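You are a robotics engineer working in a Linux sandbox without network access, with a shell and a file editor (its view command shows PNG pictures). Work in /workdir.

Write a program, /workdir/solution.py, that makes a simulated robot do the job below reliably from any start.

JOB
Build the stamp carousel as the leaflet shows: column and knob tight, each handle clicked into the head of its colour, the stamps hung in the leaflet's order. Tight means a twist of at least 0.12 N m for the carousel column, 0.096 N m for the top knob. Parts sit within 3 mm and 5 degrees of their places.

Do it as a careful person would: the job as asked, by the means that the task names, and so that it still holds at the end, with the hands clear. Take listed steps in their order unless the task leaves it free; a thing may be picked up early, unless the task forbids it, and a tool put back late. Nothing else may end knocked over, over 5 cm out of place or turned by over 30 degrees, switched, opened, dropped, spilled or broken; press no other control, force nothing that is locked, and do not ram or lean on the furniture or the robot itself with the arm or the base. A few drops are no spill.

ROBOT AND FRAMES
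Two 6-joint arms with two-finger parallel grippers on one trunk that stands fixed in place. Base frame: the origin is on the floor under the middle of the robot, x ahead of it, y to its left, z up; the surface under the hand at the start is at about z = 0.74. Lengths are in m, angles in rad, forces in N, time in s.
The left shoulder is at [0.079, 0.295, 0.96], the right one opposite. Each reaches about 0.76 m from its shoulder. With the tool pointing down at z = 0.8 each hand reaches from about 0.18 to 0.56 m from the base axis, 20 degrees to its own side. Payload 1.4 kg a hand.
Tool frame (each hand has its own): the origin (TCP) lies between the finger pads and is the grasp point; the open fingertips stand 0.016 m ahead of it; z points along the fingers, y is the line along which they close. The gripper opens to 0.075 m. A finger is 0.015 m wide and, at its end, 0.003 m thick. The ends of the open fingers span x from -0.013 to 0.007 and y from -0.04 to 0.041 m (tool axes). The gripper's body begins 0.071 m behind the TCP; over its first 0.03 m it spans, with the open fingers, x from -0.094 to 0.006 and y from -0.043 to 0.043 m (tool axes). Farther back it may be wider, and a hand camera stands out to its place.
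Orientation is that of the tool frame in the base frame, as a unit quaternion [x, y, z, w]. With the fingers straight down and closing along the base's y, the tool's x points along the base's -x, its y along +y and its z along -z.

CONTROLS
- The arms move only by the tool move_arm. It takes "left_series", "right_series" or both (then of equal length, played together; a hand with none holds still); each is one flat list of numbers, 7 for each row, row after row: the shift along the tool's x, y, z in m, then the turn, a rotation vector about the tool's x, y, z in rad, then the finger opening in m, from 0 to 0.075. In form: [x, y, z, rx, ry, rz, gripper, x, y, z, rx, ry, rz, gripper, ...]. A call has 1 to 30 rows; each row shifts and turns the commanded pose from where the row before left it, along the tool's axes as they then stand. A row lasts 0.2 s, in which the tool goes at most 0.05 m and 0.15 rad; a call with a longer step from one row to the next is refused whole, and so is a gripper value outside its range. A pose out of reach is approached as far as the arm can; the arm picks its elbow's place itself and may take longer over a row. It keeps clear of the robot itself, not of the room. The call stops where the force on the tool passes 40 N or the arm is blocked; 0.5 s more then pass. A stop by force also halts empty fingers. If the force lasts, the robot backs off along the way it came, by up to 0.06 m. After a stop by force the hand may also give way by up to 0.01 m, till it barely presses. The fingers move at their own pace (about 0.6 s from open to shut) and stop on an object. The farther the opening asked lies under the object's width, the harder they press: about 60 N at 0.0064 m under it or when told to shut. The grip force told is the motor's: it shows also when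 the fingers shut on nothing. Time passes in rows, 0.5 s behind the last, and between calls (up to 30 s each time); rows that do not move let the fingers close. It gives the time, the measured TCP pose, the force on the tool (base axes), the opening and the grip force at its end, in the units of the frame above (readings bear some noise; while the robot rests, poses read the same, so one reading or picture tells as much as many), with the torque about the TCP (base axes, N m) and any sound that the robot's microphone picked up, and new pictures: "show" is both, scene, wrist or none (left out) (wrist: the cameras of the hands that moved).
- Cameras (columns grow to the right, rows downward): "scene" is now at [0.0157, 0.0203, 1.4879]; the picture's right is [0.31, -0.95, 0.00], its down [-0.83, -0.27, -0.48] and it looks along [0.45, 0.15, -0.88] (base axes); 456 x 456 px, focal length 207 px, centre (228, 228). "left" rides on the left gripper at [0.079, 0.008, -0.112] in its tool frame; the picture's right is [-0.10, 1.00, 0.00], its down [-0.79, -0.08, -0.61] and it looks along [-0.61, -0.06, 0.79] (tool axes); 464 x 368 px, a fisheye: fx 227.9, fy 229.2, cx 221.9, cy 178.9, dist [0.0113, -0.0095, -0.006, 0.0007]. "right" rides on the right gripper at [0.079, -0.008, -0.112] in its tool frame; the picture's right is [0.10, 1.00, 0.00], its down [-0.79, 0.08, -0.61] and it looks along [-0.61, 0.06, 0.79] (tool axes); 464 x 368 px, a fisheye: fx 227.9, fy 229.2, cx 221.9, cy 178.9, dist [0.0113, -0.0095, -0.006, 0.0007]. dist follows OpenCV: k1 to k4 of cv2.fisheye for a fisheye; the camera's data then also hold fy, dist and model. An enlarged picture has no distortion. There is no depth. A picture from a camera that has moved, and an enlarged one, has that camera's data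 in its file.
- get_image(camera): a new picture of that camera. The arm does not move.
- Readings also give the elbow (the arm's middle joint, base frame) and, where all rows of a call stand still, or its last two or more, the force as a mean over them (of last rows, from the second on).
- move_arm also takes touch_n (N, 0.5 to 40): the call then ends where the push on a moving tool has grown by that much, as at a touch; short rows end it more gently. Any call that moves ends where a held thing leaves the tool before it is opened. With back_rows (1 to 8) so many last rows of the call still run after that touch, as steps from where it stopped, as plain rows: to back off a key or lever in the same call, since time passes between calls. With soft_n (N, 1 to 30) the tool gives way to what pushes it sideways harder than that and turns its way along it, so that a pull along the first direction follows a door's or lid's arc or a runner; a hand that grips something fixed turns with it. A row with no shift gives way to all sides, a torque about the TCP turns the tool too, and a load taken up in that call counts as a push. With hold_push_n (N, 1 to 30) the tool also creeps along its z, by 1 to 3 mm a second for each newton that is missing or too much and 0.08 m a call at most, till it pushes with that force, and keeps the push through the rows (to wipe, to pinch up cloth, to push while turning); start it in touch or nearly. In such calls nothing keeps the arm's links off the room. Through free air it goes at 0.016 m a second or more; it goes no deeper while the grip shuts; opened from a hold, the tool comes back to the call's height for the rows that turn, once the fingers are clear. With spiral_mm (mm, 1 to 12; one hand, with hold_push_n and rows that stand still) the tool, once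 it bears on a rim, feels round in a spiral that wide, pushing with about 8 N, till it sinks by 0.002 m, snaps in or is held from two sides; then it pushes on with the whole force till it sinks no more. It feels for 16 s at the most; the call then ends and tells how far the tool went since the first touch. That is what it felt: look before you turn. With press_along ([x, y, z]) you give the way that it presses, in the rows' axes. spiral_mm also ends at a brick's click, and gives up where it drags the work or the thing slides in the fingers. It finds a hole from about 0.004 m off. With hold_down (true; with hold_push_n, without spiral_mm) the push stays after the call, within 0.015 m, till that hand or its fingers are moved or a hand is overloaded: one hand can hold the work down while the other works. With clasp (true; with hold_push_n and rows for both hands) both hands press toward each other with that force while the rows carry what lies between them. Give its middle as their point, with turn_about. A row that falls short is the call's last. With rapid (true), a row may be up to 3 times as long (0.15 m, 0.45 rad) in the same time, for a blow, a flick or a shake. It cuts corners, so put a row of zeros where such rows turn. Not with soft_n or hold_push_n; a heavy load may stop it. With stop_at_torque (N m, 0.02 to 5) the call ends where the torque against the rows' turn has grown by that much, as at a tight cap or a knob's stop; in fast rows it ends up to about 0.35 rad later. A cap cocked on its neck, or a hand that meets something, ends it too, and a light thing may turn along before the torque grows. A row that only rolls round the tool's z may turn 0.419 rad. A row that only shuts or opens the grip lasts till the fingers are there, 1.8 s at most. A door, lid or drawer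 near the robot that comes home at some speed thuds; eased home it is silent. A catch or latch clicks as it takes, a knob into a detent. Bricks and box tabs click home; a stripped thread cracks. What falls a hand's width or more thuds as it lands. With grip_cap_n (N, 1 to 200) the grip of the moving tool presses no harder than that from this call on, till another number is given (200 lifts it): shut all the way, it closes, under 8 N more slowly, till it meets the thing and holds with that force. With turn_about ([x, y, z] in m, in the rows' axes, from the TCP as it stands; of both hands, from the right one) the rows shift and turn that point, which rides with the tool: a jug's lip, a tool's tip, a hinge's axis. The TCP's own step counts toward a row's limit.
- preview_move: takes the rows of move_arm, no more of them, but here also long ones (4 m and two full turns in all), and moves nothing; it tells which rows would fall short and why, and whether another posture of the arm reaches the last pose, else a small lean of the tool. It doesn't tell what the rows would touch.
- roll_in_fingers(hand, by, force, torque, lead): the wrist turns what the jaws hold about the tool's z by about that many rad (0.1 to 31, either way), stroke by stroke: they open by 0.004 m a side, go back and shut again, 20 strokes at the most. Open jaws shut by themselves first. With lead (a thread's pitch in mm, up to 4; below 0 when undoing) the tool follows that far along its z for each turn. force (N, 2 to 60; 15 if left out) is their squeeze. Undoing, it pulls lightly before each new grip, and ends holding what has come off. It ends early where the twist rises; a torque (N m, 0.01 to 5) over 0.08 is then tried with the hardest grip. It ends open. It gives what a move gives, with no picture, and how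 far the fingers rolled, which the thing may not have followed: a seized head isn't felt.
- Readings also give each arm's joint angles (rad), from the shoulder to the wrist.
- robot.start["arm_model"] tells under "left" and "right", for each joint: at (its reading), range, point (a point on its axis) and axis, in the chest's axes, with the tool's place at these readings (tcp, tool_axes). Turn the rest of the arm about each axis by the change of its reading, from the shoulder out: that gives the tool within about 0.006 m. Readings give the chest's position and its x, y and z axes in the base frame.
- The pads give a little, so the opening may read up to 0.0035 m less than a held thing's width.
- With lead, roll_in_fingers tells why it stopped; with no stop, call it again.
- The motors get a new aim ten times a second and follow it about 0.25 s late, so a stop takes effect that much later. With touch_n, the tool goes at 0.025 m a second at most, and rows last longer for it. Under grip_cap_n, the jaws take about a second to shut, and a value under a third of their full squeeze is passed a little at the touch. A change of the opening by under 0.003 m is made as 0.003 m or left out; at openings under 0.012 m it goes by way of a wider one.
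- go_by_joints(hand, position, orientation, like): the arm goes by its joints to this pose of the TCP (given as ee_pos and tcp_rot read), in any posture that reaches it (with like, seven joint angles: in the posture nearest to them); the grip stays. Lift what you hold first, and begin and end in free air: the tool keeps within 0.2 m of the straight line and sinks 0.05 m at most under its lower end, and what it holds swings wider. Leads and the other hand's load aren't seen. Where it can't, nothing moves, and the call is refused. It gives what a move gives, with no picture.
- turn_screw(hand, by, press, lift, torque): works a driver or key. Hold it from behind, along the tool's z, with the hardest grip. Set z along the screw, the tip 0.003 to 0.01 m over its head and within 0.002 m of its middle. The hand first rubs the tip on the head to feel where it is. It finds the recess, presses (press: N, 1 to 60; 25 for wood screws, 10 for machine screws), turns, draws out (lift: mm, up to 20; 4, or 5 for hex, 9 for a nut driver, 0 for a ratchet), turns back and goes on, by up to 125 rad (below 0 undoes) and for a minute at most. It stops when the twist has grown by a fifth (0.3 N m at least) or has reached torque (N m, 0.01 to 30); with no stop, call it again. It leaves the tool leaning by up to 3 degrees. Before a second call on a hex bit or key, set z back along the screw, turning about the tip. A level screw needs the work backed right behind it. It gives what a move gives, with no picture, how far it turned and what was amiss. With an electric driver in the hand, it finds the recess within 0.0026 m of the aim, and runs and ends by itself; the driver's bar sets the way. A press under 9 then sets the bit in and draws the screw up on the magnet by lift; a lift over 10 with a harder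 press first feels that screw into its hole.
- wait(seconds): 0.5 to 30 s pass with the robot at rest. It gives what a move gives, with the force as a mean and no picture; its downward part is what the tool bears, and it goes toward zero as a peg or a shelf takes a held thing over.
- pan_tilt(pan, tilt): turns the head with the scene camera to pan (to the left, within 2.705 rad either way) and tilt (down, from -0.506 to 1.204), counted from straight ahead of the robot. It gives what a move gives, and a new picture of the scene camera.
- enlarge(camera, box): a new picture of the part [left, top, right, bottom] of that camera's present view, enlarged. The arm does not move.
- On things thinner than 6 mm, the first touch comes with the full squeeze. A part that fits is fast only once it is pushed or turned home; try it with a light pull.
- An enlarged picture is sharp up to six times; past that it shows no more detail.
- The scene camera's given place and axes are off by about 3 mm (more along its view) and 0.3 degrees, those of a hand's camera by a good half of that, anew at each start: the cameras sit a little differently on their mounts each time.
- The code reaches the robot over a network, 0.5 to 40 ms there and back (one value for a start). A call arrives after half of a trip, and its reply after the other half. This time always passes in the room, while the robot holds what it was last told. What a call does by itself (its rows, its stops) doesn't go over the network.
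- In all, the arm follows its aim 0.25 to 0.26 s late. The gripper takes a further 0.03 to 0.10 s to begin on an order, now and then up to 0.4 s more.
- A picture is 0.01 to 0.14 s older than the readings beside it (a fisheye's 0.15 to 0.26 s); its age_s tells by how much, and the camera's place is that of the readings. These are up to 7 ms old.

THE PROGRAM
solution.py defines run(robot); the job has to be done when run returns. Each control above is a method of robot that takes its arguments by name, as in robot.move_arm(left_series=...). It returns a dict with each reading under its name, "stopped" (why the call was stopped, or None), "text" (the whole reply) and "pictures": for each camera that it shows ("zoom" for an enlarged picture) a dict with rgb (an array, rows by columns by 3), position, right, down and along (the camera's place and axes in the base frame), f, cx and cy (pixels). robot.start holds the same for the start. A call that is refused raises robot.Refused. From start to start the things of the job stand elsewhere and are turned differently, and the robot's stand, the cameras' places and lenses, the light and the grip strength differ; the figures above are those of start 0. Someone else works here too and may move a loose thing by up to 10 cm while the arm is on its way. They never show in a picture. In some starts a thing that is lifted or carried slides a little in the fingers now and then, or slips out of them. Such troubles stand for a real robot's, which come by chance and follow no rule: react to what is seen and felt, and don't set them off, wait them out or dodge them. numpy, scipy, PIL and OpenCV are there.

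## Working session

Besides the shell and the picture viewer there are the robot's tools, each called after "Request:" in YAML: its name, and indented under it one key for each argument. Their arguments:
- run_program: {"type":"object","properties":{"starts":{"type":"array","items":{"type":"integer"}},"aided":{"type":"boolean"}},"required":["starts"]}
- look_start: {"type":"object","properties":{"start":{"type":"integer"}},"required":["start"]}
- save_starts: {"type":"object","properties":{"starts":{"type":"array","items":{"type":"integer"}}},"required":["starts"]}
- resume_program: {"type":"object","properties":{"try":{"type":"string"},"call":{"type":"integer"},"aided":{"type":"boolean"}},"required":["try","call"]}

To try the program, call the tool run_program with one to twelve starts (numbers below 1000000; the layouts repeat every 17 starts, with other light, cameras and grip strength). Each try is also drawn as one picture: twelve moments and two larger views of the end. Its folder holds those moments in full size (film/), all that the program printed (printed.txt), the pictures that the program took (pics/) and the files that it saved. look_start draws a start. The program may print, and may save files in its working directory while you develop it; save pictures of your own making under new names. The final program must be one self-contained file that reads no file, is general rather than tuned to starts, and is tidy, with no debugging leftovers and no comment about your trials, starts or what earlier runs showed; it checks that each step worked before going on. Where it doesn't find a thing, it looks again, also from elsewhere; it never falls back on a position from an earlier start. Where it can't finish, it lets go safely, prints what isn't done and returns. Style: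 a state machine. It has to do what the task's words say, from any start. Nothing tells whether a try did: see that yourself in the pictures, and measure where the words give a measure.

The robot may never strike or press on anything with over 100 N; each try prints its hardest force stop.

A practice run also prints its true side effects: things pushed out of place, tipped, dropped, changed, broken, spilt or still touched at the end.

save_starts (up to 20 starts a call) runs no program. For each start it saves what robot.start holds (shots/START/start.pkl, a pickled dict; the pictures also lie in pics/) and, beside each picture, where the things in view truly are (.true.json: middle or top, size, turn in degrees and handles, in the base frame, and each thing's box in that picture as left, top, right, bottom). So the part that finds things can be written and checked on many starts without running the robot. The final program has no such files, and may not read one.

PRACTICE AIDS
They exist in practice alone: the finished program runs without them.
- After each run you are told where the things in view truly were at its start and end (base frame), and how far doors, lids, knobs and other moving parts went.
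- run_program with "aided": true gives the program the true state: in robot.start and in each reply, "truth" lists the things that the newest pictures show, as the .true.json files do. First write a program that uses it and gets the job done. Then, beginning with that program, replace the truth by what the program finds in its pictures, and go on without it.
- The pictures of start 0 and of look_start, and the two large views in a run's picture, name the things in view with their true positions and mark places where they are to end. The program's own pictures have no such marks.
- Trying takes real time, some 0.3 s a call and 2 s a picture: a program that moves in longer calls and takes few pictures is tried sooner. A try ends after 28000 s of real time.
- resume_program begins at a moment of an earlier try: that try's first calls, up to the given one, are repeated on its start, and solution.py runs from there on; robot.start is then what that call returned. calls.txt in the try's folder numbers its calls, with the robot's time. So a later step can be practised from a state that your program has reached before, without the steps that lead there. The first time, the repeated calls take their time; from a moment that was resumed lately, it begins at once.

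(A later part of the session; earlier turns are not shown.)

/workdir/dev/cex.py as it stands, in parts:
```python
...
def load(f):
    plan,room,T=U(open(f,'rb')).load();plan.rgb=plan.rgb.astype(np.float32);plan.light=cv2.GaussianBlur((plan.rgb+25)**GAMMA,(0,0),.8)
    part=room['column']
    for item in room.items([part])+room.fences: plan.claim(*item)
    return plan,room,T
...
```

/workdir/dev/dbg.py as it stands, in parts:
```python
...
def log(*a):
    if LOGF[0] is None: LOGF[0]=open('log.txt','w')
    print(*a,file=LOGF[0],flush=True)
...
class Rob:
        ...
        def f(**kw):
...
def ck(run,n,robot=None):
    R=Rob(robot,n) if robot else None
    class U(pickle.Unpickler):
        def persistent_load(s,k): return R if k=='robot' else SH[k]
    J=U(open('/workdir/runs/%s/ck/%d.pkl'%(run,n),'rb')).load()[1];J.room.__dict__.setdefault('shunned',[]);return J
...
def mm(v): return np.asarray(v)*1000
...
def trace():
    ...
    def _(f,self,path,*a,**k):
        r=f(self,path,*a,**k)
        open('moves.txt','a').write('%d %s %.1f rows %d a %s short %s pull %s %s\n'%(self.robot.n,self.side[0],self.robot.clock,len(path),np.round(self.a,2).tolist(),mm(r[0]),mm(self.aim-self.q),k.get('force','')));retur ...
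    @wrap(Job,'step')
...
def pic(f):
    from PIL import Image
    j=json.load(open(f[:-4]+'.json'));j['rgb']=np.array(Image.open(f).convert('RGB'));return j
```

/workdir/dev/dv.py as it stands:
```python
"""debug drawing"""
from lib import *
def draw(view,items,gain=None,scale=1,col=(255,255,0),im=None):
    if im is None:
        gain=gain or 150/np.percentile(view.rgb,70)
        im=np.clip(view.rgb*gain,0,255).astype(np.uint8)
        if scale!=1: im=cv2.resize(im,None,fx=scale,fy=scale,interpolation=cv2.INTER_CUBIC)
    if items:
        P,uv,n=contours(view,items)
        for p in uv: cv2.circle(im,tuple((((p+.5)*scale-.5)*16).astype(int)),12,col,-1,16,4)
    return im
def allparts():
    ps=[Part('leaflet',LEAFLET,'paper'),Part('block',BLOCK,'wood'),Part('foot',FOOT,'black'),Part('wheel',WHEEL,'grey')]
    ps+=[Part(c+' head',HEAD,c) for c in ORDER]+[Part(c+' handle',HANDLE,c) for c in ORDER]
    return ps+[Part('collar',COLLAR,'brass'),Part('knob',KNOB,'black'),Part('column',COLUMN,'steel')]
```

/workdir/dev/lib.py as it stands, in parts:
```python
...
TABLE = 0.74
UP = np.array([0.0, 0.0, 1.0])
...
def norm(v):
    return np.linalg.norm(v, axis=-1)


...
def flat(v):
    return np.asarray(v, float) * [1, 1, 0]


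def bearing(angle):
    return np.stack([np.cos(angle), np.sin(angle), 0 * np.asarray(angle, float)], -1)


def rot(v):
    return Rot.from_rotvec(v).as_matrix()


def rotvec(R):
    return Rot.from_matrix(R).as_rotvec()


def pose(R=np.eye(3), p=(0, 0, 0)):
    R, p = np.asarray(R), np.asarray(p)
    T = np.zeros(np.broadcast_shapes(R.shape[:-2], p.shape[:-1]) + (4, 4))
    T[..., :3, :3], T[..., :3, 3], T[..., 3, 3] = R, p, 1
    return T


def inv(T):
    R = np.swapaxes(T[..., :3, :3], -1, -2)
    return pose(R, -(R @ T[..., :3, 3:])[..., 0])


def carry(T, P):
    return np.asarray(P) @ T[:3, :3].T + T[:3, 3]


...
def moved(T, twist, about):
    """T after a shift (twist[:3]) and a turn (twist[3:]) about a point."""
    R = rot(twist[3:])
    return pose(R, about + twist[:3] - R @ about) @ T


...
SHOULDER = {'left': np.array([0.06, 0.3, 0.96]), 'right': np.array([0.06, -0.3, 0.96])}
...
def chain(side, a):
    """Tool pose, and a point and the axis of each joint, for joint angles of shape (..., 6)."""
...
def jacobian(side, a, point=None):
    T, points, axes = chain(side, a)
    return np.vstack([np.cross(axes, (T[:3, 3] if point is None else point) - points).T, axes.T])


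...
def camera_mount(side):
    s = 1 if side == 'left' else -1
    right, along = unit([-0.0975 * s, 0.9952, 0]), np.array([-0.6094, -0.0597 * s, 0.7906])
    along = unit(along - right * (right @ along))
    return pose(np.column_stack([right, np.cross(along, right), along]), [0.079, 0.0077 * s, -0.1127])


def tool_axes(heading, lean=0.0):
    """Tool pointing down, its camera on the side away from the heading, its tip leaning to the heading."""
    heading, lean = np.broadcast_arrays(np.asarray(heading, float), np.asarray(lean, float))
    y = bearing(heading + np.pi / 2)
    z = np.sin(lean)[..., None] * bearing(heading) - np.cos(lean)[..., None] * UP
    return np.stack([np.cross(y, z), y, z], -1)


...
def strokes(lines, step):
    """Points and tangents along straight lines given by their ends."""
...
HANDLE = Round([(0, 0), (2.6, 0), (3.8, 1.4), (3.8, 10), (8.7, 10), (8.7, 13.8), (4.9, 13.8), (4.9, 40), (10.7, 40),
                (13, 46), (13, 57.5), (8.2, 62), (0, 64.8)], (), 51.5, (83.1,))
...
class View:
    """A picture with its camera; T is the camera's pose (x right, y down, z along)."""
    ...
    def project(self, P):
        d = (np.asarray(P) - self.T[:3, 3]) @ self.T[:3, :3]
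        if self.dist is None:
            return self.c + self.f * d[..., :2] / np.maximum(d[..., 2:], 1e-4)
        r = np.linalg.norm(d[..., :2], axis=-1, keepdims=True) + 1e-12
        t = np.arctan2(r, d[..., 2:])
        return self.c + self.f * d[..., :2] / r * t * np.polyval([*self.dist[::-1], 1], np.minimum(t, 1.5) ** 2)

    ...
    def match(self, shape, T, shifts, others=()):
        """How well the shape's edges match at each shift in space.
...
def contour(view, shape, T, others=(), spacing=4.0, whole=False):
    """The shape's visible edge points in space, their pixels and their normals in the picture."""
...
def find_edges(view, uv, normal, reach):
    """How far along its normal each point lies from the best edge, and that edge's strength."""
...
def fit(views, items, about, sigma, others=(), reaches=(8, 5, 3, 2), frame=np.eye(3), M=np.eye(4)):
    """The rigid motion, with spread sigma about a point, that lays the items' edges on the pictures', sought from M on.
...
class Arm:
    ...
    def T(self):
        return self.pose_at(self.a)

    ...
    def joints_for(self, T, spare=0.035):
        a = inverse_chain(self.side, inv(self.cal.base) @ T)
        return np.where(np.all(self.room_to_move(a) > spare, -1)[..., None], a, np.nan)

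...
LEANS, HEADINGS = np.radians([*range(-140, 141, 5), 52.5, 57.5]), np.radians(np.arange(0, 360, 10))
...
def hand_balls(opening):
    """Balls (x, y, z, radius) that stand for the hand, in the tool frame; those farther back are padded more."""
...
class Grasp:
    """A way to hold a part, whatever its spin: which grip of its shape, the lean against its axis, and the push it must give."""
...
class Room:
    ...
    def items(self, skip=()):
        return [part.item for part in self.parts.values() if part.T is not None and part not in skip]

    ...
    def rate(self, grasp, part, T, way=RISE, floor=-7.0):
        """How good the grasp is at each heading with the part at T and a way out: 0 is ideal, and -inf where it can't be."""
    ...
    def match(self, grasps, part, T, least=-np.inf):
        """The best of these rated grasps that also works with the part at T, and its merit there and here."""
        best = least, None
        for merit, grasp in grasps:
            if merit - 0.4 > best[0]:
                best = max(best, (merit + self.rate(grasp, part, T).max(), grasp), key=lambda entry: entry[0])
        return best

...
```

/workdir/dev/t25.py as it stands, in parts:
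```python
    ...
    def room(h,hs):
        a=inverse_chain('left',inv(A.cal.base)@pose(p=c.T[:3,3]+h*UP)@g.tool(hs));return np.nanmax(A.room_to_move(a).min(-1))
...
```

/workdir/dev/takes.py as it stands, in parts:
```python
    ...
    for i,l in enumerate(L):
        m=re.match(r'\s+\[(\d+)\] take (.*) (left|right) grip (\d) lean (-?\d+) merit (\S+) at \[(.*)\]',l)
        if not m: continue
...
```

View /workdir/tmp/m.png

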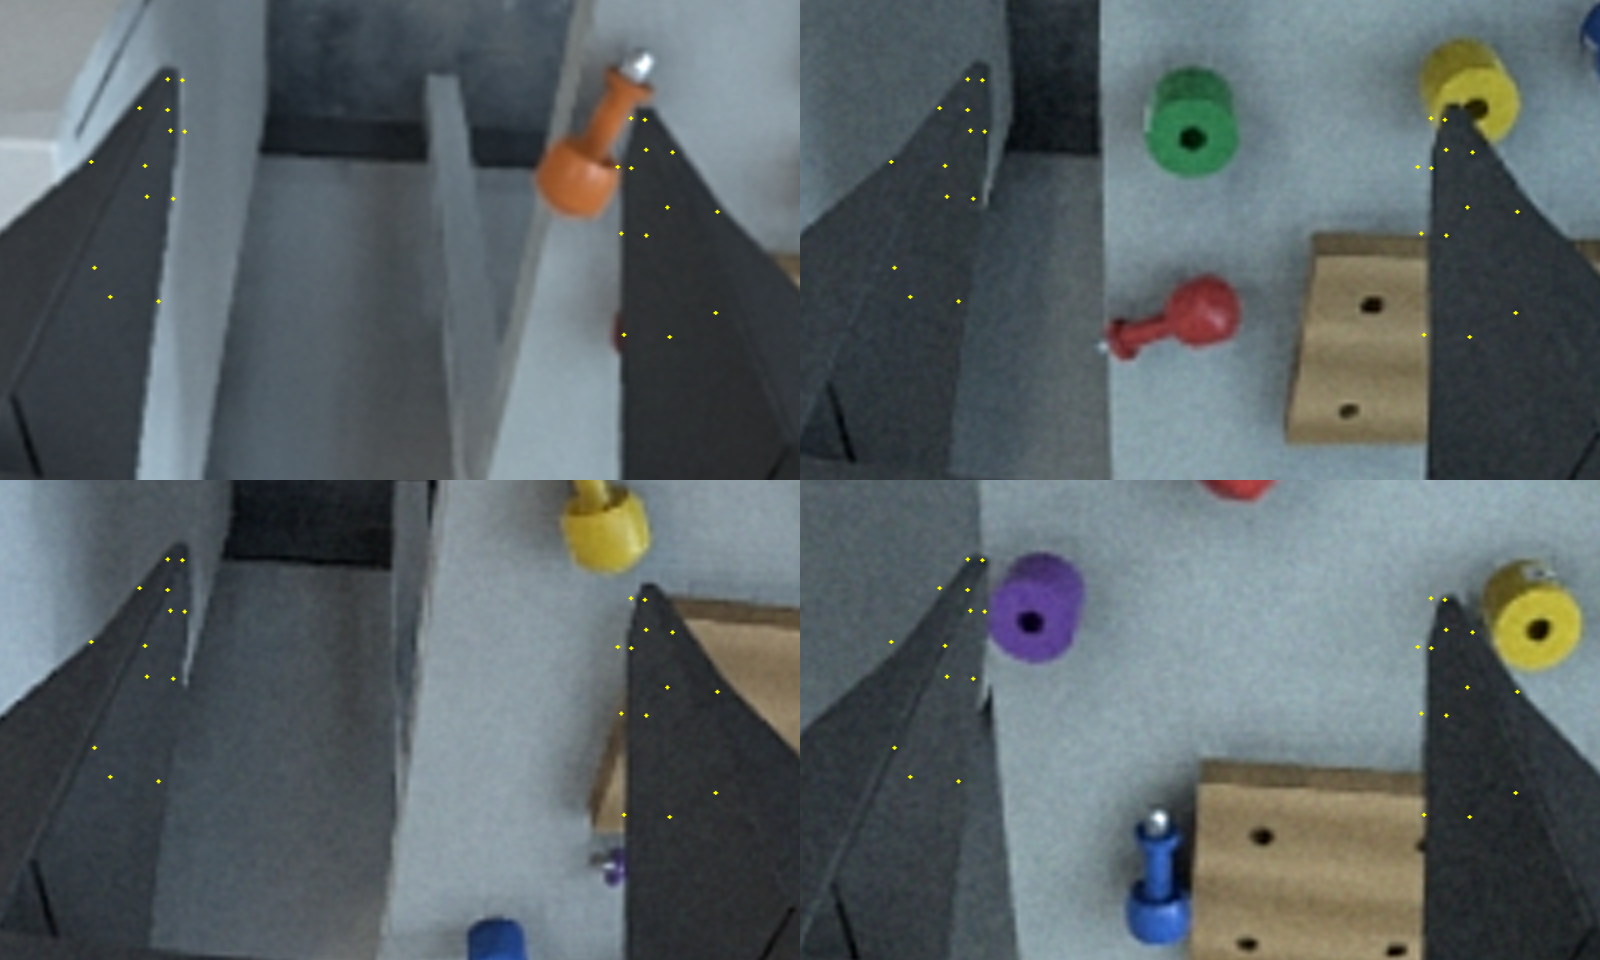

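```bash
cd /workdir/dev; cat > t_fing2.py <<'E'
from dbg import *
import glob,pickle
# median of the calibration pictures (opening 75 mm), in nominal pixel coordinates
def med(run,side):
    fs=sorted(glob.glob('/workdir/runs/%s/pics/*_%s.png'%(run,side)),key=lambda f:int(f.split('/')[-1].split('_')[0]))
    vs=[View(pic(f),camera_mount(side)) for f in fs[:7]]
    return vs
out={}
for d in sorted(glob.glob('/workdir/runs/06[348]_start*')):
    run=d.split('/')[-1]
    n=sorted(int(x[:-4]) for x in os.listdir(d+'/ck'))
    for k,side in enumerate(('left','right')):
        vs=med(run,side)
        out[run,side]=(np.array([v.rgb for v in vs]),vs[0].f,vs[0].c,vs[0].dist,[ck(run,m).arms[k].cal.x[6:12] for m in (n[5],n[len(n)//2],n[-1])])
        print(run,side,len(vs),vs[0].f,vs[0].c,*[mm(x) for x in out[run,side][4][::2]])
pickle.dump(out,open('/workdir/tmp/fing.pkl','wb'))
E
python3 t_fing2.py | head -30
```

```text
063_start69 left 7 [227.9 229.2] [221.4 178.4] [-0.2  0.6  2.1 -1.3 -2.6 -1.8] [-0.5 -0.5  1.7 -3.2 -2.2 -1.3]
063_start69 right 7 [227.9 229.2] [221.4 178.4] [-1.2  0.3  2.3  0.1  0.8  1.5] [-1.2  0.3  1.7 -1.1  1.2  1.8]
063_start72 left 7 [227.9 229.2] [221.4 178.4] [ 1.4  0.5 -0.6 -0.   0.5 -0.5] [ 1.6  0.5 -0.9 -1.8  1.1 -0.1]
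063_start72 right 7 [227.9 229.2] [221.4 178.4] [ 1.   0.4 -2.5 -1.7 -0.2 -0.8] [ 0.8  0.5 -1.6 -1.3 -0.7 -1.1]
063_start73 left 7 [227.9 229.2] [221.4 178.4] [ 2.7  0.3  1.7 -1.4  0.1 -1.6] [ 2.5  0.6  1.3 -1.8 -1.3 -2.5]
063_start73 right 7 [227.9 229.2] [221.4 178.4] [ 0.2  0.7  0.9  1.7 -1.2 -1.2] [-0.1 -0.1  1.7  1.2 -0.4 -0.4]
063_start74 left 7 [227.9 229.2] [221.4 178.4] [-1.2 -0.3 -1.6 -2.3 -0.7  0.4] [-1.5 -0.5 -1.4 -1.9  0.   1.2]
063_start74 right 7 [227.9 229.2] [221.4 178.4] [ 0.   0.2 -0.9 -2.5  0.3  0.3] [ 0.1 -0.1 -0.5 -1.6 -0.8 -0.6]
063_start75 left 7 [227.9 229.2] [221.4 178.4] [-0.2 -0.6  1.8  1.3 -0.8 -0.5] [-0.7 -0.9  2.2  1.7 -0.6  0. ]
063_start75 right 7 [227.9 229.2] [221.4 178.4] [-1.6  0.6  0.7  0.  -0.2  0.8] [-1.2 -0.   1.3  0.3 -1.  -0.1]
063_start76 left 7 [227.9 229.2] [221.4 178.4] [ 0.3  0.3 -1.8 -2.2 -2.4 -2.2] [ 0.2  0.2 -1.3 -1.7 -2.9 -2.5]
063_start76 right 7 [227.9 229.2] [221.4 178.4] [ 2.   1.5  1.6 -0.2  0.4 -1. ] [ 2.4  0.7  2.1  0.  -0.7 -2.1]
063_start77 left 7 [227.9 229.2] [221.4 178.4] [ 0.1  1.7  1.9 -1.  -0.5 -0.3] [ 0.1  0.9  2.8 -1.6 -1.1 -0.8]
063_start77 right 7 [227.9 229.2] [221.4 178.4] [ 0.4 -1.1  0.8  1.6 -2.6 -2.3] [ 0.4 -0.6  1.6  2.4 -3.9 -3.3]
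063_start78 left 7 [227.9 229.2] [221.4 178.4] [-0.7  0.6  1.5 -0.4  0.2  0.6] [-0.6  1.6  1.   0.3 -0.2  0.3]
063_start78 right 7 [227.9 229.2] [221.4 178.4] [-1.8 -1.1 -0.6 -0.9 -0.5  0.7] [-1.9 -1.5 -0.  -1.5 -2.  -0.5]
063_start79 left 7 [227.9 229.2] [221.4 178.4] [ 1.2  0.8 -0.3  0.4  0.3 -0.5] [ 1.5  0.8 -1.  -0.3  0.2 -0.7]
063_start79 right 7 [227.9 229.2] [221.4 178.4] [-0.3  1.3 -1.  -0.3 -2.4 -1.7] [ 0.   1.  -0.5 -0.9 -4.2 -3.3]
063_start80 left 7 [227.9 229.2] [221.4 178.4] [ 1.5 -1.  -0.3  1.2  1.3 -0. ] [ 1.4 -1.6  0.   1.6  1.8  0.4]
063_start80 right 7 [227.9 229.2] [221.4 178.4] [-1.2  1.3  2.   0.9  0.3  1.1] [-0.7  0.2  2.5  0.3 -0.9 -0.1]
063_start81 left 7 [227.9 229.2] [221.4 178.4] [-0.1 -0.1  1.5 -3.3  2.1  1.6] [-0.4 -0.1  1.9 -3.1  2.   1.7]
063_start81 right 7 [227.9 229.2] [221.4 178.4] [-0.3 -0.2 -3.1 -0.2  3.9  3.2] [-0.4 -0.2 -3.1 -0.3  3.8  3.2]
063_start82 left 7 [227.9 229.2] [221.4 178.4] [ 0.7  1.7  2.2  3.1 -0.4 -0.7] [ 0.7  1.3  1.8  1.3  0.3 -0.2]
063_start82 right 7 [227.9 229.2] [221.4 178.4] [ 2.6  1.2 -0.5  1.7  0.7 -1. ] [ 2.5  1.9 -0.9  1.3  0.5 -1.1]
064_start83 left 7 [227.9 229.2] [221.4 178.4] [ 0.4  0.1 -0.  -0.6  1.6  1. ] [ 0.2 -0.6  0.9  0.3  0.8  0.4]
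064_start83 right 7 [227.9 229.2] [221.4 178.4] [-1.6  3.1  1.8  0.7 -1.8 -0.5] [-1.6  3.3  1.8  0.1 -3.1 -1.5]
064_start84 left 7 [227.9 229.2] [221.4 178.4] [ 0.7  2.7 -1.7 -3.   1.   0.4] [ 0.3  1.8 -1.  -3.1  1.5  1. ]
064_start84 right 7 [227.9 229.2] [221.4 178.4] [-0.2  0.1 -1.7 -0.2  0.6  0.6] [ 0.1 -0.8 -1.  -0.2 -0.5 -0.5]
064_start85 left 7 [227.9 229.2] [221.4 178.4] [ 0.1  0.2 -1.5 -2.  -0.4 -0.4] [ 0.5  0.3 -1.6 -1.4 -1.2 -1.4]
064_start85 right 7 [227.9 229.2] [221.4 178.4] [ 0.3  1.3  1.  -0.3 -0.2 -0.6] [ 0.2  0.9  1.2 -1.1 -1.1 -1.1]
```

```bash
cd /workdir/dev; cat > t_fing3.py <<'E'
from dbg import *
import pickle
D=pickle.load(open('/workdir/tmp/fing.pkl','rb'))
ims=[]
for side in ('left','right'):
    acc=[]
    for (run,s),(rgb,f,c,dist,xs) in D.items():
        if s!=side: continue
        g=rgb.astype(float).mean(3);g/=np.percentile(g,70,axis=(1,2),keepdims=True)
        acc.append(np.sort(g,0)[-2])
    ims.append(np.hstack([cv2.resize(np.clip(a*170,0,255).astype(np.uint8)[125:245,110:330],None,fx=3,fy=3,interpolation=cv2.INTER_CUBIC) for a in (acc[0],acc[5])]))
cv2.imwrite('/workdir/tmp/m.png',np.vstack(ims))
E
python3 t_fing3.py
```

```text
(no output)
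```

View /workdir/tmp/m.png

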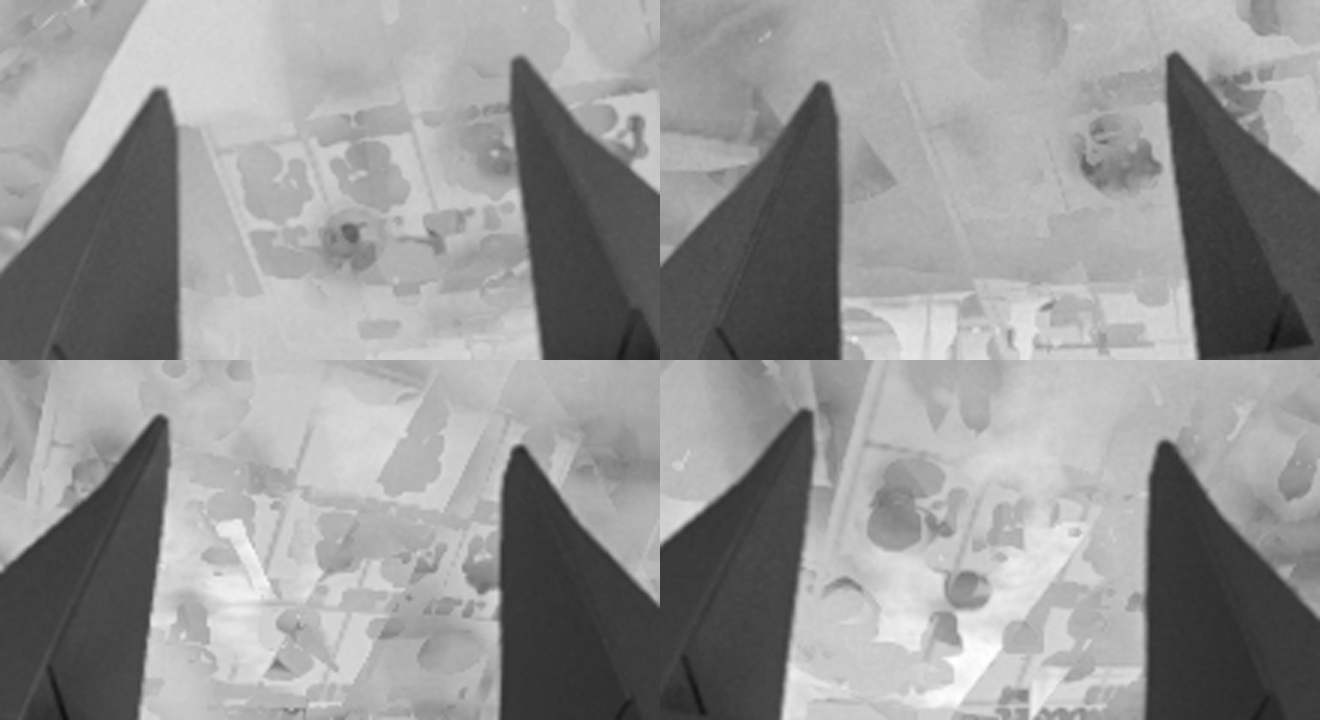

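```bash
cd /workdir/dev; cat > t_fing4.py <<'E'
from dbg import *
import pickle
D=pickle.load(open('/workdir/tmp/fing.pkl','rb'))
def view(rgb,f,c,dist,T):
    return View(dict(rgb=rgb,right=[1,0,0],down=[0,1,0],along=[0,0,1],position=[0,0,0],f=f[0],fy=f[1],cx=c[0]+.5,cy=c[1]+.5,dist=dist,model='fisheye'),T)
class Fingers:
    def __init__(s,lines): s.lines=lines
    def edges(s,eye,step): return strokes(s.lines,step)
def lines(p):
    inner=[(p[0],0,16),(p[1],0,4),(p[2],0,-10),(p[3],0,-28)]
    outer=[(5,p[4],16),(5,p[5],0),(5,p[6],-16),(5,p[7],-30)]
    L=[]
    for s in (1,-1):
        for c in (inner,outer):
            c=(np.array(c)+[0,37.5,0])*[1,s,1]/1000
            L+=list(zip(c,c[1:]))
    return np.array(L)
V={}
for (run,side),(rgb,f,c,dist,xs) in D.items():
    g=rgb[:6].astype(float).mean(3);g/=np.percentile(g,70,axis=(1,2),keepdims=True)
    im=np.repeat(np.clip(np.sort(g,0)[-2]*170,0,255)[...,None],3,2)
    V[run,side]=view(im,f,c,dist,camera_mount(side))
p=np.array([-8,-12,-21,-42,2.5,5.5,10,17.])
from scipy.optimize import least_squares
tip=np.array([0,0,.012])
for it in range(4):
    F=Fingers(lines(p));Ms={}
    for k,v in V.items():
        v.T=camera_mount(k[1])
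        Ms[k]=fit([v],[(F,np.eye(4))],v.T[:3,3],[.0017]*3+[.003]*3,(),(8,6,4,3,2,2))
    X=np.array([carry(M[0],tip)-tip for M in Ms.values()])
    print(p,'support %.2f'%np.mean([M[1] for M in Ms.values()]),'mean',mm(X.mean(0)),'sd',mm(X.std(0)))
    # mean silhouette, with each sample's own offset (less the mean) taken out
    obs=[]
    mean=np.mean([np.r_[carry(M[0],tip)-tip,rotvec(M[0][:3,:3])] for M in Ms.values()],0)*[1,0,1,0,1,0]
    Mm=moved(np.eye(4),mean,tip)
    for k,v in V.items():
        M=Ms[k][0];P,uv,n=contour(v,F,M,(),2.5);o,s=find_edges(v,uv,n,3)
        obs.append((k,M@inv(Mm),(uv+o[:,None]*n)[s>.03]))
    def res(p):
        L=lines(p);r=[]
        for k,M,uv in obs:
            A,B=V[k].project(carry(M,L[:,0])),V[k].project(carry(M,L[:,1]))
            d=B-A;t=np.clip(((uv[:,None]-A)*d).sum(-1)/(d*d).sum(-1),0,1);e=uv[:,None]-A-t[...,None]*d
            j=norm(e).argmin(1);e=e[np.arange(len(uv)),j];r.append((e[:,0]*d[j,1]-e[:,1]*d[j,0])/norm(d[j]))
        return np.concatenate(r)
    r=least_squares(res,p,loss='soft_l1',f_scale=.3);p=r.x;print('  rms %.2f'%np.std(r.fun))
R=[]
for k,M in Ms.items():
    x=D[k][4][1];mount=camera_mount(k[1])@moved(np.eye(4),x,np.zeros(3))
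    true=inv(M[0])@camera_mount(k[1])
    e=carry(mount@inv(true),tip)-tip;R.append(e)
    print(k[0],k[1][0],'%.2f'%M[1],'tips seen off nominal',mm(carry(M[0],tip)-tip),'off calibrated',mm(e))
print('mean',mm(np.mean(R,0)),'sd',mm(np.std(R,0)));print(np.round(p,2).tolist())
pickle.dump(p,open('/workdir/tmp/fp.pkl','wb'))
E
python3 t_fing4.py
```

```text
[ -8.  -12.  -21.  -42.    2.5   5.5  10.   17. ] support 0.79 mean [ 0.4 -0.1  0.1] sd [1.  1.1 0.3]
  rms 0.61
[ -2.8 -14.7 -23.9 -35.2   3.7   6.3  10.5  16.8] support 0.99 mean [-0.  -0.1 -0. ] sd [1.2 1.2 0.9]
  rms 0.41
[ -2.4 -14.7 -23.9 -35.2   3.8   6.3  10.4  16.8] support 0.99 mean [-0.  -0.1  0. ] sd [1.2 1.2 0.9]
  rms 0.41
[ -2.2 -14.7 -23.9 -35.2   3.8   6.3  10.4  16.8] support 0.98 mean [-0.  -0.1  0. ] sd [1.2 1.2 0.9]
  rms 0.42
063_start69 l 1.00 tips seen off nominal [-0.1  0.8 -1.2] off calibrated [-1.1 -0.1 -0.1]
063_start69 r 0.99 tips seen off nominal [ 0.2  1.1 -0.6] off calibrated [-1.   0.5  0.5]
063_start72 l 1.00 tips seen off nominal [-0.1 -1.7  0.6] off calibrated [-0.3  0.  -0.5]
063_start72 r 1.00 tips seen off nominal [-0.4 -0.5  1.2] off calibrated [ 0.6  0.4 -0.6]
063_start73 l 0.97 tips seen off nominal [ 1.  -2.4 -0.8] off calibrated [-0.6 -0.5 -0.4]
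063_start73 r 1.00 tips seen off nominal [-0.5  0.1 -1.5] off calibrated [-1.3  0.1 -1.1]
063_start74 l 1.00 tips seen off nominal [-0.9  1.5  0.4] off calibrated [ 0.1  0.1 -0.6]
063_start74 r 1.00 tips seen off nominal [-0.5  0.1  0. ] off calibrated [-0.3  0.1 -0.5]
063_start75 l 1.00 tips seen off nominal [ 0.   0.4 -1.4] off calibrated [-0.3 -0.1  1. ]
063_start75 r 1.00 tips seen off nominal [ 0.2  1.3 -0.9] off calibrated [-0.9 -0.2  0.1]
063_start76 l 1.00 tips seen off nominal [-0.3  0.4  0.8] off calibrated [ 0.2  0.1 -0.9]
063_start76 r 1.00 tips seen off nominal [ 1.3 -2.4 -0.5] off calibrated [-0.6 -0.1  0.3]
063_start77 l 1.00 tips seen off nominal [ 2.5  0.6 -0.7] off calibrated [0.  0.2 0.1]
063_start77 r 0.99 tips seen off nominal [ 0.1 -0.1 -1.4] off calibrated [ 0.1 -0.9 -0.7]
063_start78 l 1.00 tips seen off nominal [1.6 0.9 0.4] off calibrated [-0.5  0.2  0.2]
063_start78 r 0.99 tips seen off nominal [-1.2  2.3 -0.4] off calibrated [-0.4  0.3 -0.2]
063_start79 l 1.00 tips seen off nominal [-0.4 -1.8  0.7] off calibrated [-1.  -0.3 -0.2]
063_start79 r 1.00 tips seen off nominal [-0.3  0.6  0.7] off calibrated [-1.1  0.1 -1.3]
063_start80 l 0.99 tips seen off nominal [-1.6 -1.9 -0.9] off calibrated [-0.3 -0.1  0.3]
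063_start80 r 0.99 tips seen off nominal [ 0.6  1.1 -1.1] off calibrated [-1.7  0.2 -0.3]
063_start81 l 1.00 tips seen off nominal [ 0.7  0.7 -1.2] off calibrated [-0.6  0.6  0.1]
063_start81 r 0.96 tips seen off nominal [-1.6  0.2  0.7] off calibrated [ 0.5  0.3 -1.7]
063_start82 l 1.00 tips seen off nominal [ 1.1 -0.8 -0.8] off calibrated [-1.1 -0.2 -0.1]
063_start82 r 1.00 tips seen off nominal [-0.3 -2.4  1.2] off calibrated [-0.8  0.2 -0.3]
064_start83 l 1.00 tips seen off nominal [-0.1 -0.3 -0.5] off calibrated [-0.2 -0.1  0.5]
064_start83 r 1.00 tips seen off nominal [ 2.9  1.7 -0. ] off calibrated [-0.9 -0.  -0.5]
064_start84 l 1.00 tips seen off nominal [ 1.5 -0.1  1.4] off calibrated [ 0.1  0.2 -1.8]
064_start84 r 1.00 tips seen off nominal [-0.9  0.3  0.3] off calibrated [0.3 0.2 0.1]
064_start85 l 1.00 tips seen off nominal [-0.9  0.   0.5] off calibrated [-0.4  0.2 -0.7]
064_start85 r 1.00 tips seen off nominal [ 1.  -0.2 -0.3] off calibrated [-0.6  0.1 -0.2]
064_start86 l 0.94 tips seen off nominal [ 1.3 -1.6 -1.5] off calibrated [-0.8 -0.1  2. ]
064_start86 r 1.00 tips seen off nominal [-1.   1.2  0.4] off calibrated [ 0.4  0.1 -0. ]
064_start87 l 1.00 tips seen off nominal [-0.8 -1.9  1.2] off calibrated [-0.2  0.2 -1.2]
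064_start87 r 1.00 tips seen off nominal [ 1.5 -2.  -0.6] off calibrated [-0.6 -0.1  1.1]
064_start88 l 1.00 tips seen off nominal [0.7 0.6 1.5] off calibrated [-0.5  0.2 -0.3]
064_start88 r 1.00 tips seen off nominal [-0.1  0.2  0.2] off calibrated [-0.3  0.1 -0.1]
064_start89 l 1.00 tips seen off nominal [-0.7 -0.   0.1] off calibrated [ 0.8 -0.1 -0.1]
064_start89 r 1.00 tips seen off nominal [1.5 0.7 0.9] off calibrated [ 1.3 -0.4 -0. ]
064_start90 l 1.00 tips seen off nominal [-1.3 -1.1  0.9] off calibrated [ 0.   0.2 -0.8]
064_start90 r 1.00 tips seen off nominal [-3.3 -1.4  0. ] off calibrated [-0.3 -0.3 -1.1]
064_start91 l 1.00 tips seen off nominal [-0.3  2.1 -0.7] off calibrated [ 0.2  0.3 -0.2]
064_start91 r 1.00 tips seen off nominal [-1.1 -0.6  1.3] off calibrated [ 0.3 -0.1 -1.2]
064_start92 l 1.00 tips seen off nominal [0.2 0.6 0.2] off calibrated [-0.4  0.   0.5]
064_start92 r 1.00 tips seen off nominal [1.3 1.2 1.1] off calibrated [-0.9 -0.1 -0.4]
064_start97 l 0.95 tips seen off nominal [-2.  -0.3  0.8] off calibrated [ 0.6  0.1 -2.2]
064_start97 r 1.00 tips seen off nominal [ 0.5 -1.   0.4] off calibrated [ 0.7 -0.2 -0. ]
064_start98 l 1.00 tips seen off nominal [-0.8 -2.3  0.7] off calibrated [-0.2 -0.  -0.6]
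064_start98 r 0.74 tips seen off nominal [-0.7  0.5  1.1] off calibrated [ 0.8  0.2 -2.7]
068_start105 l 0.72 tips seen off nominal [-1.5 -1.   0.6] off calibrated [ 0.6 -0.2 -3.5]
068_start105 r 1.00 tips seen off nominal [ 1.1 -0.2 -0.4] off calibrated [-0.9 -0.   0.6]
068_start86 l 0.99 tips seen off nominal [ 1.4 -1.5 -1.7] off calibrated [-1.  -0.   1.5]
068_start86 r 1.00 tips seen off nominal [-1.   1.2  0.4] off calibrated [ 0.3  0.2 -0.3]
mean [-0.3  0.  -0.4] sd [0.6 0.2 0.9]
[-2.15, -14.7, -23.93, -35.23, 3.78, 6.32, 10.42, 16.77]
```

```bash
cd /workdir/dev; cat > t_exc.py <<'E'
from dbg import *
import glob
rows=[]
for f in sorted(glob.glob('/workdir/runs/06[3458]_start*/log.txt')):
    mv={}
    for l in open(f.replace('log.txt','moves.txt')):
        m=re.match(r'(\d+) (\w) \S+ rows (\d+) a \[(.*?)\] short \[(.*?)\]',l)
        mv[int(m[1])]=(m[2],int(m[3]),np.array(m[4].split(','),float),np.array(m[5].split(),float)/1000)
    L=open(f).read().split('\n')
    for i,l in enumerate(L):
        m=re.match(r'\s+\[(\d+)\] take (.*) (left|right) grip (\d) lean (-?\d+) merit (\S+) at \[(.*)\]',l)
        if not m: continue
        j=next(k for k in range(i,len(L)) if 'took:' in L[k])
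        S=[re.match(r'\s+\[(\d+)\] settle\((\d+)\) \[(.*)\]',b) for b in L[i:j] if 'settle' in b]
        if len(S)<2: continue
        n0,n1=int(S[0][1])+1,int(S[1][1])
        E=[]
        for n in range(n0,n1+1):
            if n in mv:
                s,k,a,sh=mv[n];side=m[3];T=chain(side,a)[0]
                e=-jacobian(side,a,carry(T,.012*UP))[:3]@sh
                E.append(np.r_[T[:3,:3].T@e,e[2]]*1000)
        rows.append((f.split('/')[-2],m[1],m[2],int(m[4]),mv[n0][2][2],np.array(E),L[j+1].startswith('!!'),T[2,1]))
for lo,hi in ((0,.75),(.75,1.0),(1,1.4),(1.4,3.2)):
    R=[r for r in rows if lo<=r[4]<hi]
    first=np.array([r[5][0] for r in R]);later=np.vstack([r[5][1:] for r in R])
    print('elbow',lo,hi,len(R),'bad',sum(r[6] for r in R),'steps %.1f'%(len(later)/len(R)),'approach rms',np.sqrt((first**2).mean(0)),'max',abs(first).max(0),'| settle rms',np.sqrt((later**2).mean(0)),'max',abs(later).max(0))
for r in rows:
    if r[4]<.75: print(r[0],r[1],r[2],'g',r[3],'elbow',r[4],'roll %.2f'%r[7],'BAD' if r[6] else '',*[e[:3] for e in r[5]])
E
python3 t_exc.py
```

```text
elbow 0 0.75 22 bad 2 steps 2.5 approach rms [2.6 1.8 1.6 2.8] max [5.6 5.6 3.9 7.1] | settle rms [2.1 3.1 2.1 3.6] max [ 7.1  9.   6.1 10.3]
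elbow 0.75 1.0 58 bad 0 steps 1.6 approach rms [2.1 0.9 1.7 2.1] max [ 9.4  3.5  9.  11.7] | settle rms [1.8 1.1 1.5 2. ] max [9.1 3.3 5.8 8.6]
elbow 1 1.4 186 bad 0 steps 1.3 approach rms [1.3 0.9 1.  1.1] max [5.4 3.5 3.2 4.9] | settle rms [1.  0.9 0.8 0.9] max [4.3 3.9 3.3 3.5]
elbow 1.4 3.2 389 bad 0 steps 1.1 approach rms [1.1 0.8 0.9 0.9] max [5.1 3.9 3.4 4.4] | settle rms [0.8 0.7 0.5 0.5] max [3.  2.7 3.  2.9]
063_start69 622 red handle g 0 elbow 0.72 roll -0.01  [-3.7 -0.  -0. ] [1.3 0.2 0.8] [-2.4 -0.4  0. ] [ 0.9  0.4 -2.7] [-0.8 -0.2 -1.6]
063_start73 931 blue handle g 1 elbow 0.69 roll 0.33  [-0.4  0.6 -1.1]
063_start74 859 blue handle g 2 elbow 0.67 roll -0.50  [-1.1 -2.4 -0.5] [-1.4 -2.2 -0.6] [-1.8 -2.5 -0.7] [-1.7 -2.7 -1. ] [-1.4 -2.4 -0.3] [-1.5 -2.8 -0.8] [-1.7 -2.4 -0.4]
063_start75 888 blue head g 1 elbow 0.63 roll 0.01  [ 5.  -0.   0.9] [4.  0.7 0.5] [ 2.  -0.2  0.5]
063_start77 924 blue handle g 1 elbow 0.56 roll -0.33  [ 1.3 -1.1 -1.4] [-3.4 -4.2 -5. ] [3.8 4.6 5.4] [-7.  -5.4 -5.7] [-0.4 -0.2 -1. ]
063_start80 718 yellow handle g 0 elbow 0.74 roll -0.02  [ 2.4 -0.4 -0.7] [ 0.9  0.3 -0.1] [ 0.6 -0.4 -0.1]
064_start83 546 orange handle g 1 elbow 0.73 roll -0.32  [-0.8 -0.4  0.5] [-0.5 -0.7  0.4] [ 0.9 -0.1 -0.3]
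064_start86 621 red handle g 0 elbow 0.68 roll -0.01  [-5.2 -0.  -2. ] [2.9 0.3 1.8] [-1.   0.  -0.7]
064_start86 842 green handle g 2 elbow 0.69 roll -0.49 BAD [ 0.  -2.9 -2.2] [ 0.1 -0.5  1.8] [ 1.1 -7.5 -6.1] [-0.   2.6  0.8] [-0.4  0.4  0.7]
064_start86 866 green handle g 2 elbow 0.69 roll 0.50  [ 0.1  2.6 -0.2] [ 0.   2.4 -0.8] [-0.8  1.8 -0.3] [-0.6  1.5 -0.5]
064_start87 117 column g 2 elbow 0.66 roll -0.17  [ 1.5 -1.7 -3.9] [ 0.1 -0.5 -0.7]
064_start87 1124 purple handle g 0 elbow 0.74 roll -0.01  [-5.2  0.2 -3.3] [7.1 0.1 5.1] [ 0.8 -0.6  1.2]
064_start88 831 green handle g 1 elbow 0.57 roll 0.33  [-5.6  5.6 -2.5] [-5.   5.5 -2.5] [-0.7  0.8  0. ]
064_start90 902 blue handle g 1 elbow 0.73 roll 0.32  [-0.8  0.6  0. ] [-0.3 -0.2  0.2]
064_start91 875 blue handle g 2 elbow 0.67 roll -0.50  [-2.4 -3.2 -2.4] [-1.8 -2.2 -1.4] [-2.4 -1.9 -1.1] [-1.8 -2.4 -1.2] [-2.1 -1.9 -0.9]
064_start92 868 blue head g 1 elbow 0.53 roll 0.01  [-1.2  0.  -0.5]
064_start97 748 yellow handle g 0 elbow 0.73 roll -0.01  [-1.   0.3  0.4] [ 0.4  0.1 -0.1]
065_start86 842 green handle g 2 elbow 0.69 roll -0.49  [-0.9 -2.  -0.4] [-0.2 -0.9 -0.3]
068_start105 894 green handle g 1 elbow 0.62 roll 0.33  [ 0.5  0.9 -0.6] [ 0.8  0.5 -0.1] [ 1.2  0.5 -0.3] [ 0.1  0.2 -0.4]
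068_start86 697 red handle g 0 elbow 0.69 roll -0.01  [0.4 0.7 0.2]
068_start86 937 green handle g 2 elbow 0.7 roll -0.48 BAD [ 1.2 -0.4 -0.6] [ 1.7 -6.2 -4.1] [ 2.3 -8.3 -0.2] [ 0.8 -4.9 -2.7] [ 1.2 -2.7  2.3] [ 0.1 -5.7 -3.3] [ 0.5 -9.   1.1] [ 0.7 -2.4 -3.3]
068_start86 962 green handle g 2 elbow 0.62 roll 0.48  [0.7 1.2 1.3] [ 0.5  3.2 -0.3] [-0.4  5.5 -1.9] [-0.5  1.7 -1. ]
```

```bash
cd /workdir/dev; rm -rf ../tmp/src_v1; cp -r src ../tmp/src_v1; cat > t_skew.py <<'E'
from dbg import *
import lib
class SG(Grasp):
    def __init__(s,arm,lean,skew,depth,gap):
        s.arm,s.shape,s.grip,s.lean,s.push,s.skew=arm,HANDLE,0,lean,0,skew
        s.height,s.depth=.0515,depth
        r,z=HANDLE.outline[7:].T
        s.width=2*np.max(r*np.cos(skew)+abs(z-s.height)*abs(np.sin(skew)))
        s.opening=round(s.width+2*gap,3);s.back=.045
    def tool(s,h):
        return pose(rot(s.skew*bearing(h))@tool_axes(h,s.lean),s.height*UP)@pose(p=(.001,0,-s.depth))
for run,n,name in (('063_start69',869,'green'),('063_start73',931,'blue'),('063_start74',859,'blue'),('063_start75',1013,'purple'),('063_start77',924,'blue'),('063_start78',746,'yellow'),('064_start84',645,'orange'),('064_start86',866,'green'),('064_start87',947,'blue'),('064_start88',831,'green'),('064_start90',995,'purple'),('064_start83',546,'orange'),('068_start105',1091,None)):
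    if not name: continue
    J=ck(run,n);room=J.room;p=room[name+' handle'];arm=J.arms[1]
    out=flat(p.place-SHOULDER['right']);ax=p.T[:3,2]
    print(run,name,'r %.0f'%mm(norm(out)),'axis to radial %.0f'%np.degrees(np.arctan2(np.cross(out,ax)[2],out@ax)))
    def show(tag,gs):
        best=max(((room.rate(g,p,p.T).max(),k) for k,g in enumerate(gs)));g=gs[best[1]]
        if best[0]==-np.inf: print('   ',tag,'none');return
        T=p.T@g.tool(HEADINGS[room.rate(g,p,p.T).argmax()]);b=hand_balls(g.opening)
        low=carry(T,b[:,:3])[:,2]-b[:,3]-TABLE
        print('   ',tag,'merit %.2f lean %.0f roll %.2f pitch %.0f elbow %.2f tipgap %.1f open %.0f'%(best[0],np.degrees(g.lean),T[2,1],np.degrees(np.arccos(-T[2,2])),arm.joints_for(T)[2],mm(low.min()),mm(g.opening)),'grip',g.grip)
    show('now    ',[Grasp(arm,HANDLE,k,l) for k in range(4) for l in LEANS])
    for sk in (20,35):
        show('skew %d'%sk,[SG(arm,l,s*np.radians(sk),.009,.005) for s in (1,-1) for l in LEANS])
E
python3 t_skew.py
```

```text
063_start69 green r 667 axis to radial -76
    now     merit -2.69 lean -85 roll -0.50 pitch 30 elbow 0.82 tipgap 1.8 open 32 grip 2
    skew 20 merit -2.99 lean 120 roll 0.28 pitch 46 elbow 0.78 tipgap -0.2 open 39 grip 0
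    skew 35 merit -1.22 lean 125 roll 0.07 pitch 47 elbow 0.65 tipgap 3.9 open 41 grip 0
063_start73 blue r 647 axis to radial -65
    now     merit -1.89 lean 125 roll 0.34 pitch 46 elbow 0.73 tipgap 2.7 open 32 grip 2
    skew 20 merit -0.88 lean 130 roll 0.12 pitch 50 elbow 0.81 tipgap 3.1 open 39 grip 0
    skew 35 merit -0.75 lean 125 roll 0.07 pitch 47 elbow 0.87 tipgap 3.9 open 41 grip 0
063_start74 blue r 690 axis to radial 59
    now     merit -3.50 lean 120 roll -0.50 pitch 47 elbow 0.71 tipgap 0.4 open 32 grip 2
    skew 20 merit -2.87 lean 125 roll -0.28 pitch 51 elbow 0.69 tipgap -0.0 open 39 grip 0
    skew 35 merit -0.87 lean 130 roll -0.07 pitch 52 elbow 0.66 tipgap 4.0 open 41 grip 0
063_start75 purple r 646 axis to radial 102
    now     merit -2.44 lean 80 roll -0.50 pitch 30 elbow 0.80 tipgap 1.9 open 32 grip 2
    skew 20 merit -6.83 lean -45 roll 0.36 pitch 49 elbow 0.92 tipgap -1.7 open 39 grip 0
    skew 35 merit -1.60 lean -45 roll 0.21 pitch 46 elbow 0.88 tipgap 1.0 open 41 grip 0
063_start77 blue r 662 axis to radial -113
    now     merit -2.12 lean -35 roll -0.34 pitch 51 elbow 0.63 tipgap 2.6 open 32 grip 2
    skew 20 merit -1.24 lean -35 roll -0.20 pitch 53 elbow 0.97 tipgap 1.5 open 39 grip 0
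    skew 35 merit -1.44 lean -40 roll -0.07 pitch 44 elbow 0.80 tipgap 3.9 open 41 grip 0
063_start78 yellow r 671 axis to radial 72
    now     merit -2.93 lean -90 roll 0.50 pitch 31 elbow 0.83 tipgap 1.5 open 32 grip 2
    skew 20 merit -2.68 lean 125 roll -0.28 pitch 51 elbow 0.92 tipgap -0.0 open 39 grip 0
    skew 35 merit -0.65 lean 130 roll -0.07 pitch 52 elbow 0.89 tipgap 4.0 open 41 grip 0
064_start84 orange r 630 axis to radial -96
    now     merit -2.32 lean -80 roll -0.50 pitch 30 elbow 0.87 tipgap 1.9 open 32 grip 2
    skew 20 merit -5.99 lean 85 roll 0.36 pitch 22 elbow 0.59 tipgap -1.2 open 39 grip 0
    skew 35 merit -0.75 lean -35 roll -0.07 pitch 49 elbow 0.72 tipgap 4.0 open 41 grip 0
064_start86 green r 723 axis to radial -49
    now     merit -3.80 lean 130 roll 0.50 pitch 54 elbow 0.69 tipgap 0.2 open 32 grip 2
    skew 20 none
    skew 35 none
064_start87 blue r 647 axis to radial -42
    now     merit -0.90 lean 125 roll 0.17 pitch 43 elbow 0.81 tipgap 3.9 open 33 grip 1
    skew 20 merit -0.63 lean 125 roll 0.12 pitch 45 elbow 1.02 tipgap 2.9 open 39 grip 0
    skew 35 merit -0.51 lean 125 roll 0.07 pitch 47 elbow 1.08 tipgap 3.9 open 41 grip 0
064_start88 green r 676 axis to radial -57
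    now     merit -2.02 lean 125 roll 0.34 pitch 46 elbow 0.63 tipgap 2.7 open 32 grip 2
    skew 20 merit -2.94 lean 120 roll 0.28 pitch 46 elbow 0.79 tipgap -0.2 open 39 grip 0
    skew 35 merit -0.91 lean 125 roll 0.07 pitch 47 elbow 0.72 tipgap 3.9 open 41 grip 0
064_start90 purple r 639 axis to radial -10
    now     merit -0.70 lean 125 roll 0.00 pitch 42 elbow 0.95 tipgap 6.9 open 33 grip 1
    skew 20 merit -0.64 lean 125 roll 0.12 pitch 45 elbow 0.99 tipgap 2.9 open 39 grip 0
    skew 35 merit -0.58 lean 130 roll -0.07 pitch 46 elbow 1.03 tipgap 3.9 open 41 grip 0
064_start83 orange r 604 axis to radial -105
    now     merit -1.60 lean 80 roll 0.34 pitch 20 elbow 0.70 tipgap 2.3 open 33 grip 1
    skew 20 merit -0.72 lean -35 roll -0.04 pitch 49 elbow 0.71 tipgap 4.6 open 39 grip 0
    skew 35 merit -0.44 lean -35 roll -0.07 pitch 49 elbow 1.15 tipgap 4.0 open 41 grip 0
```

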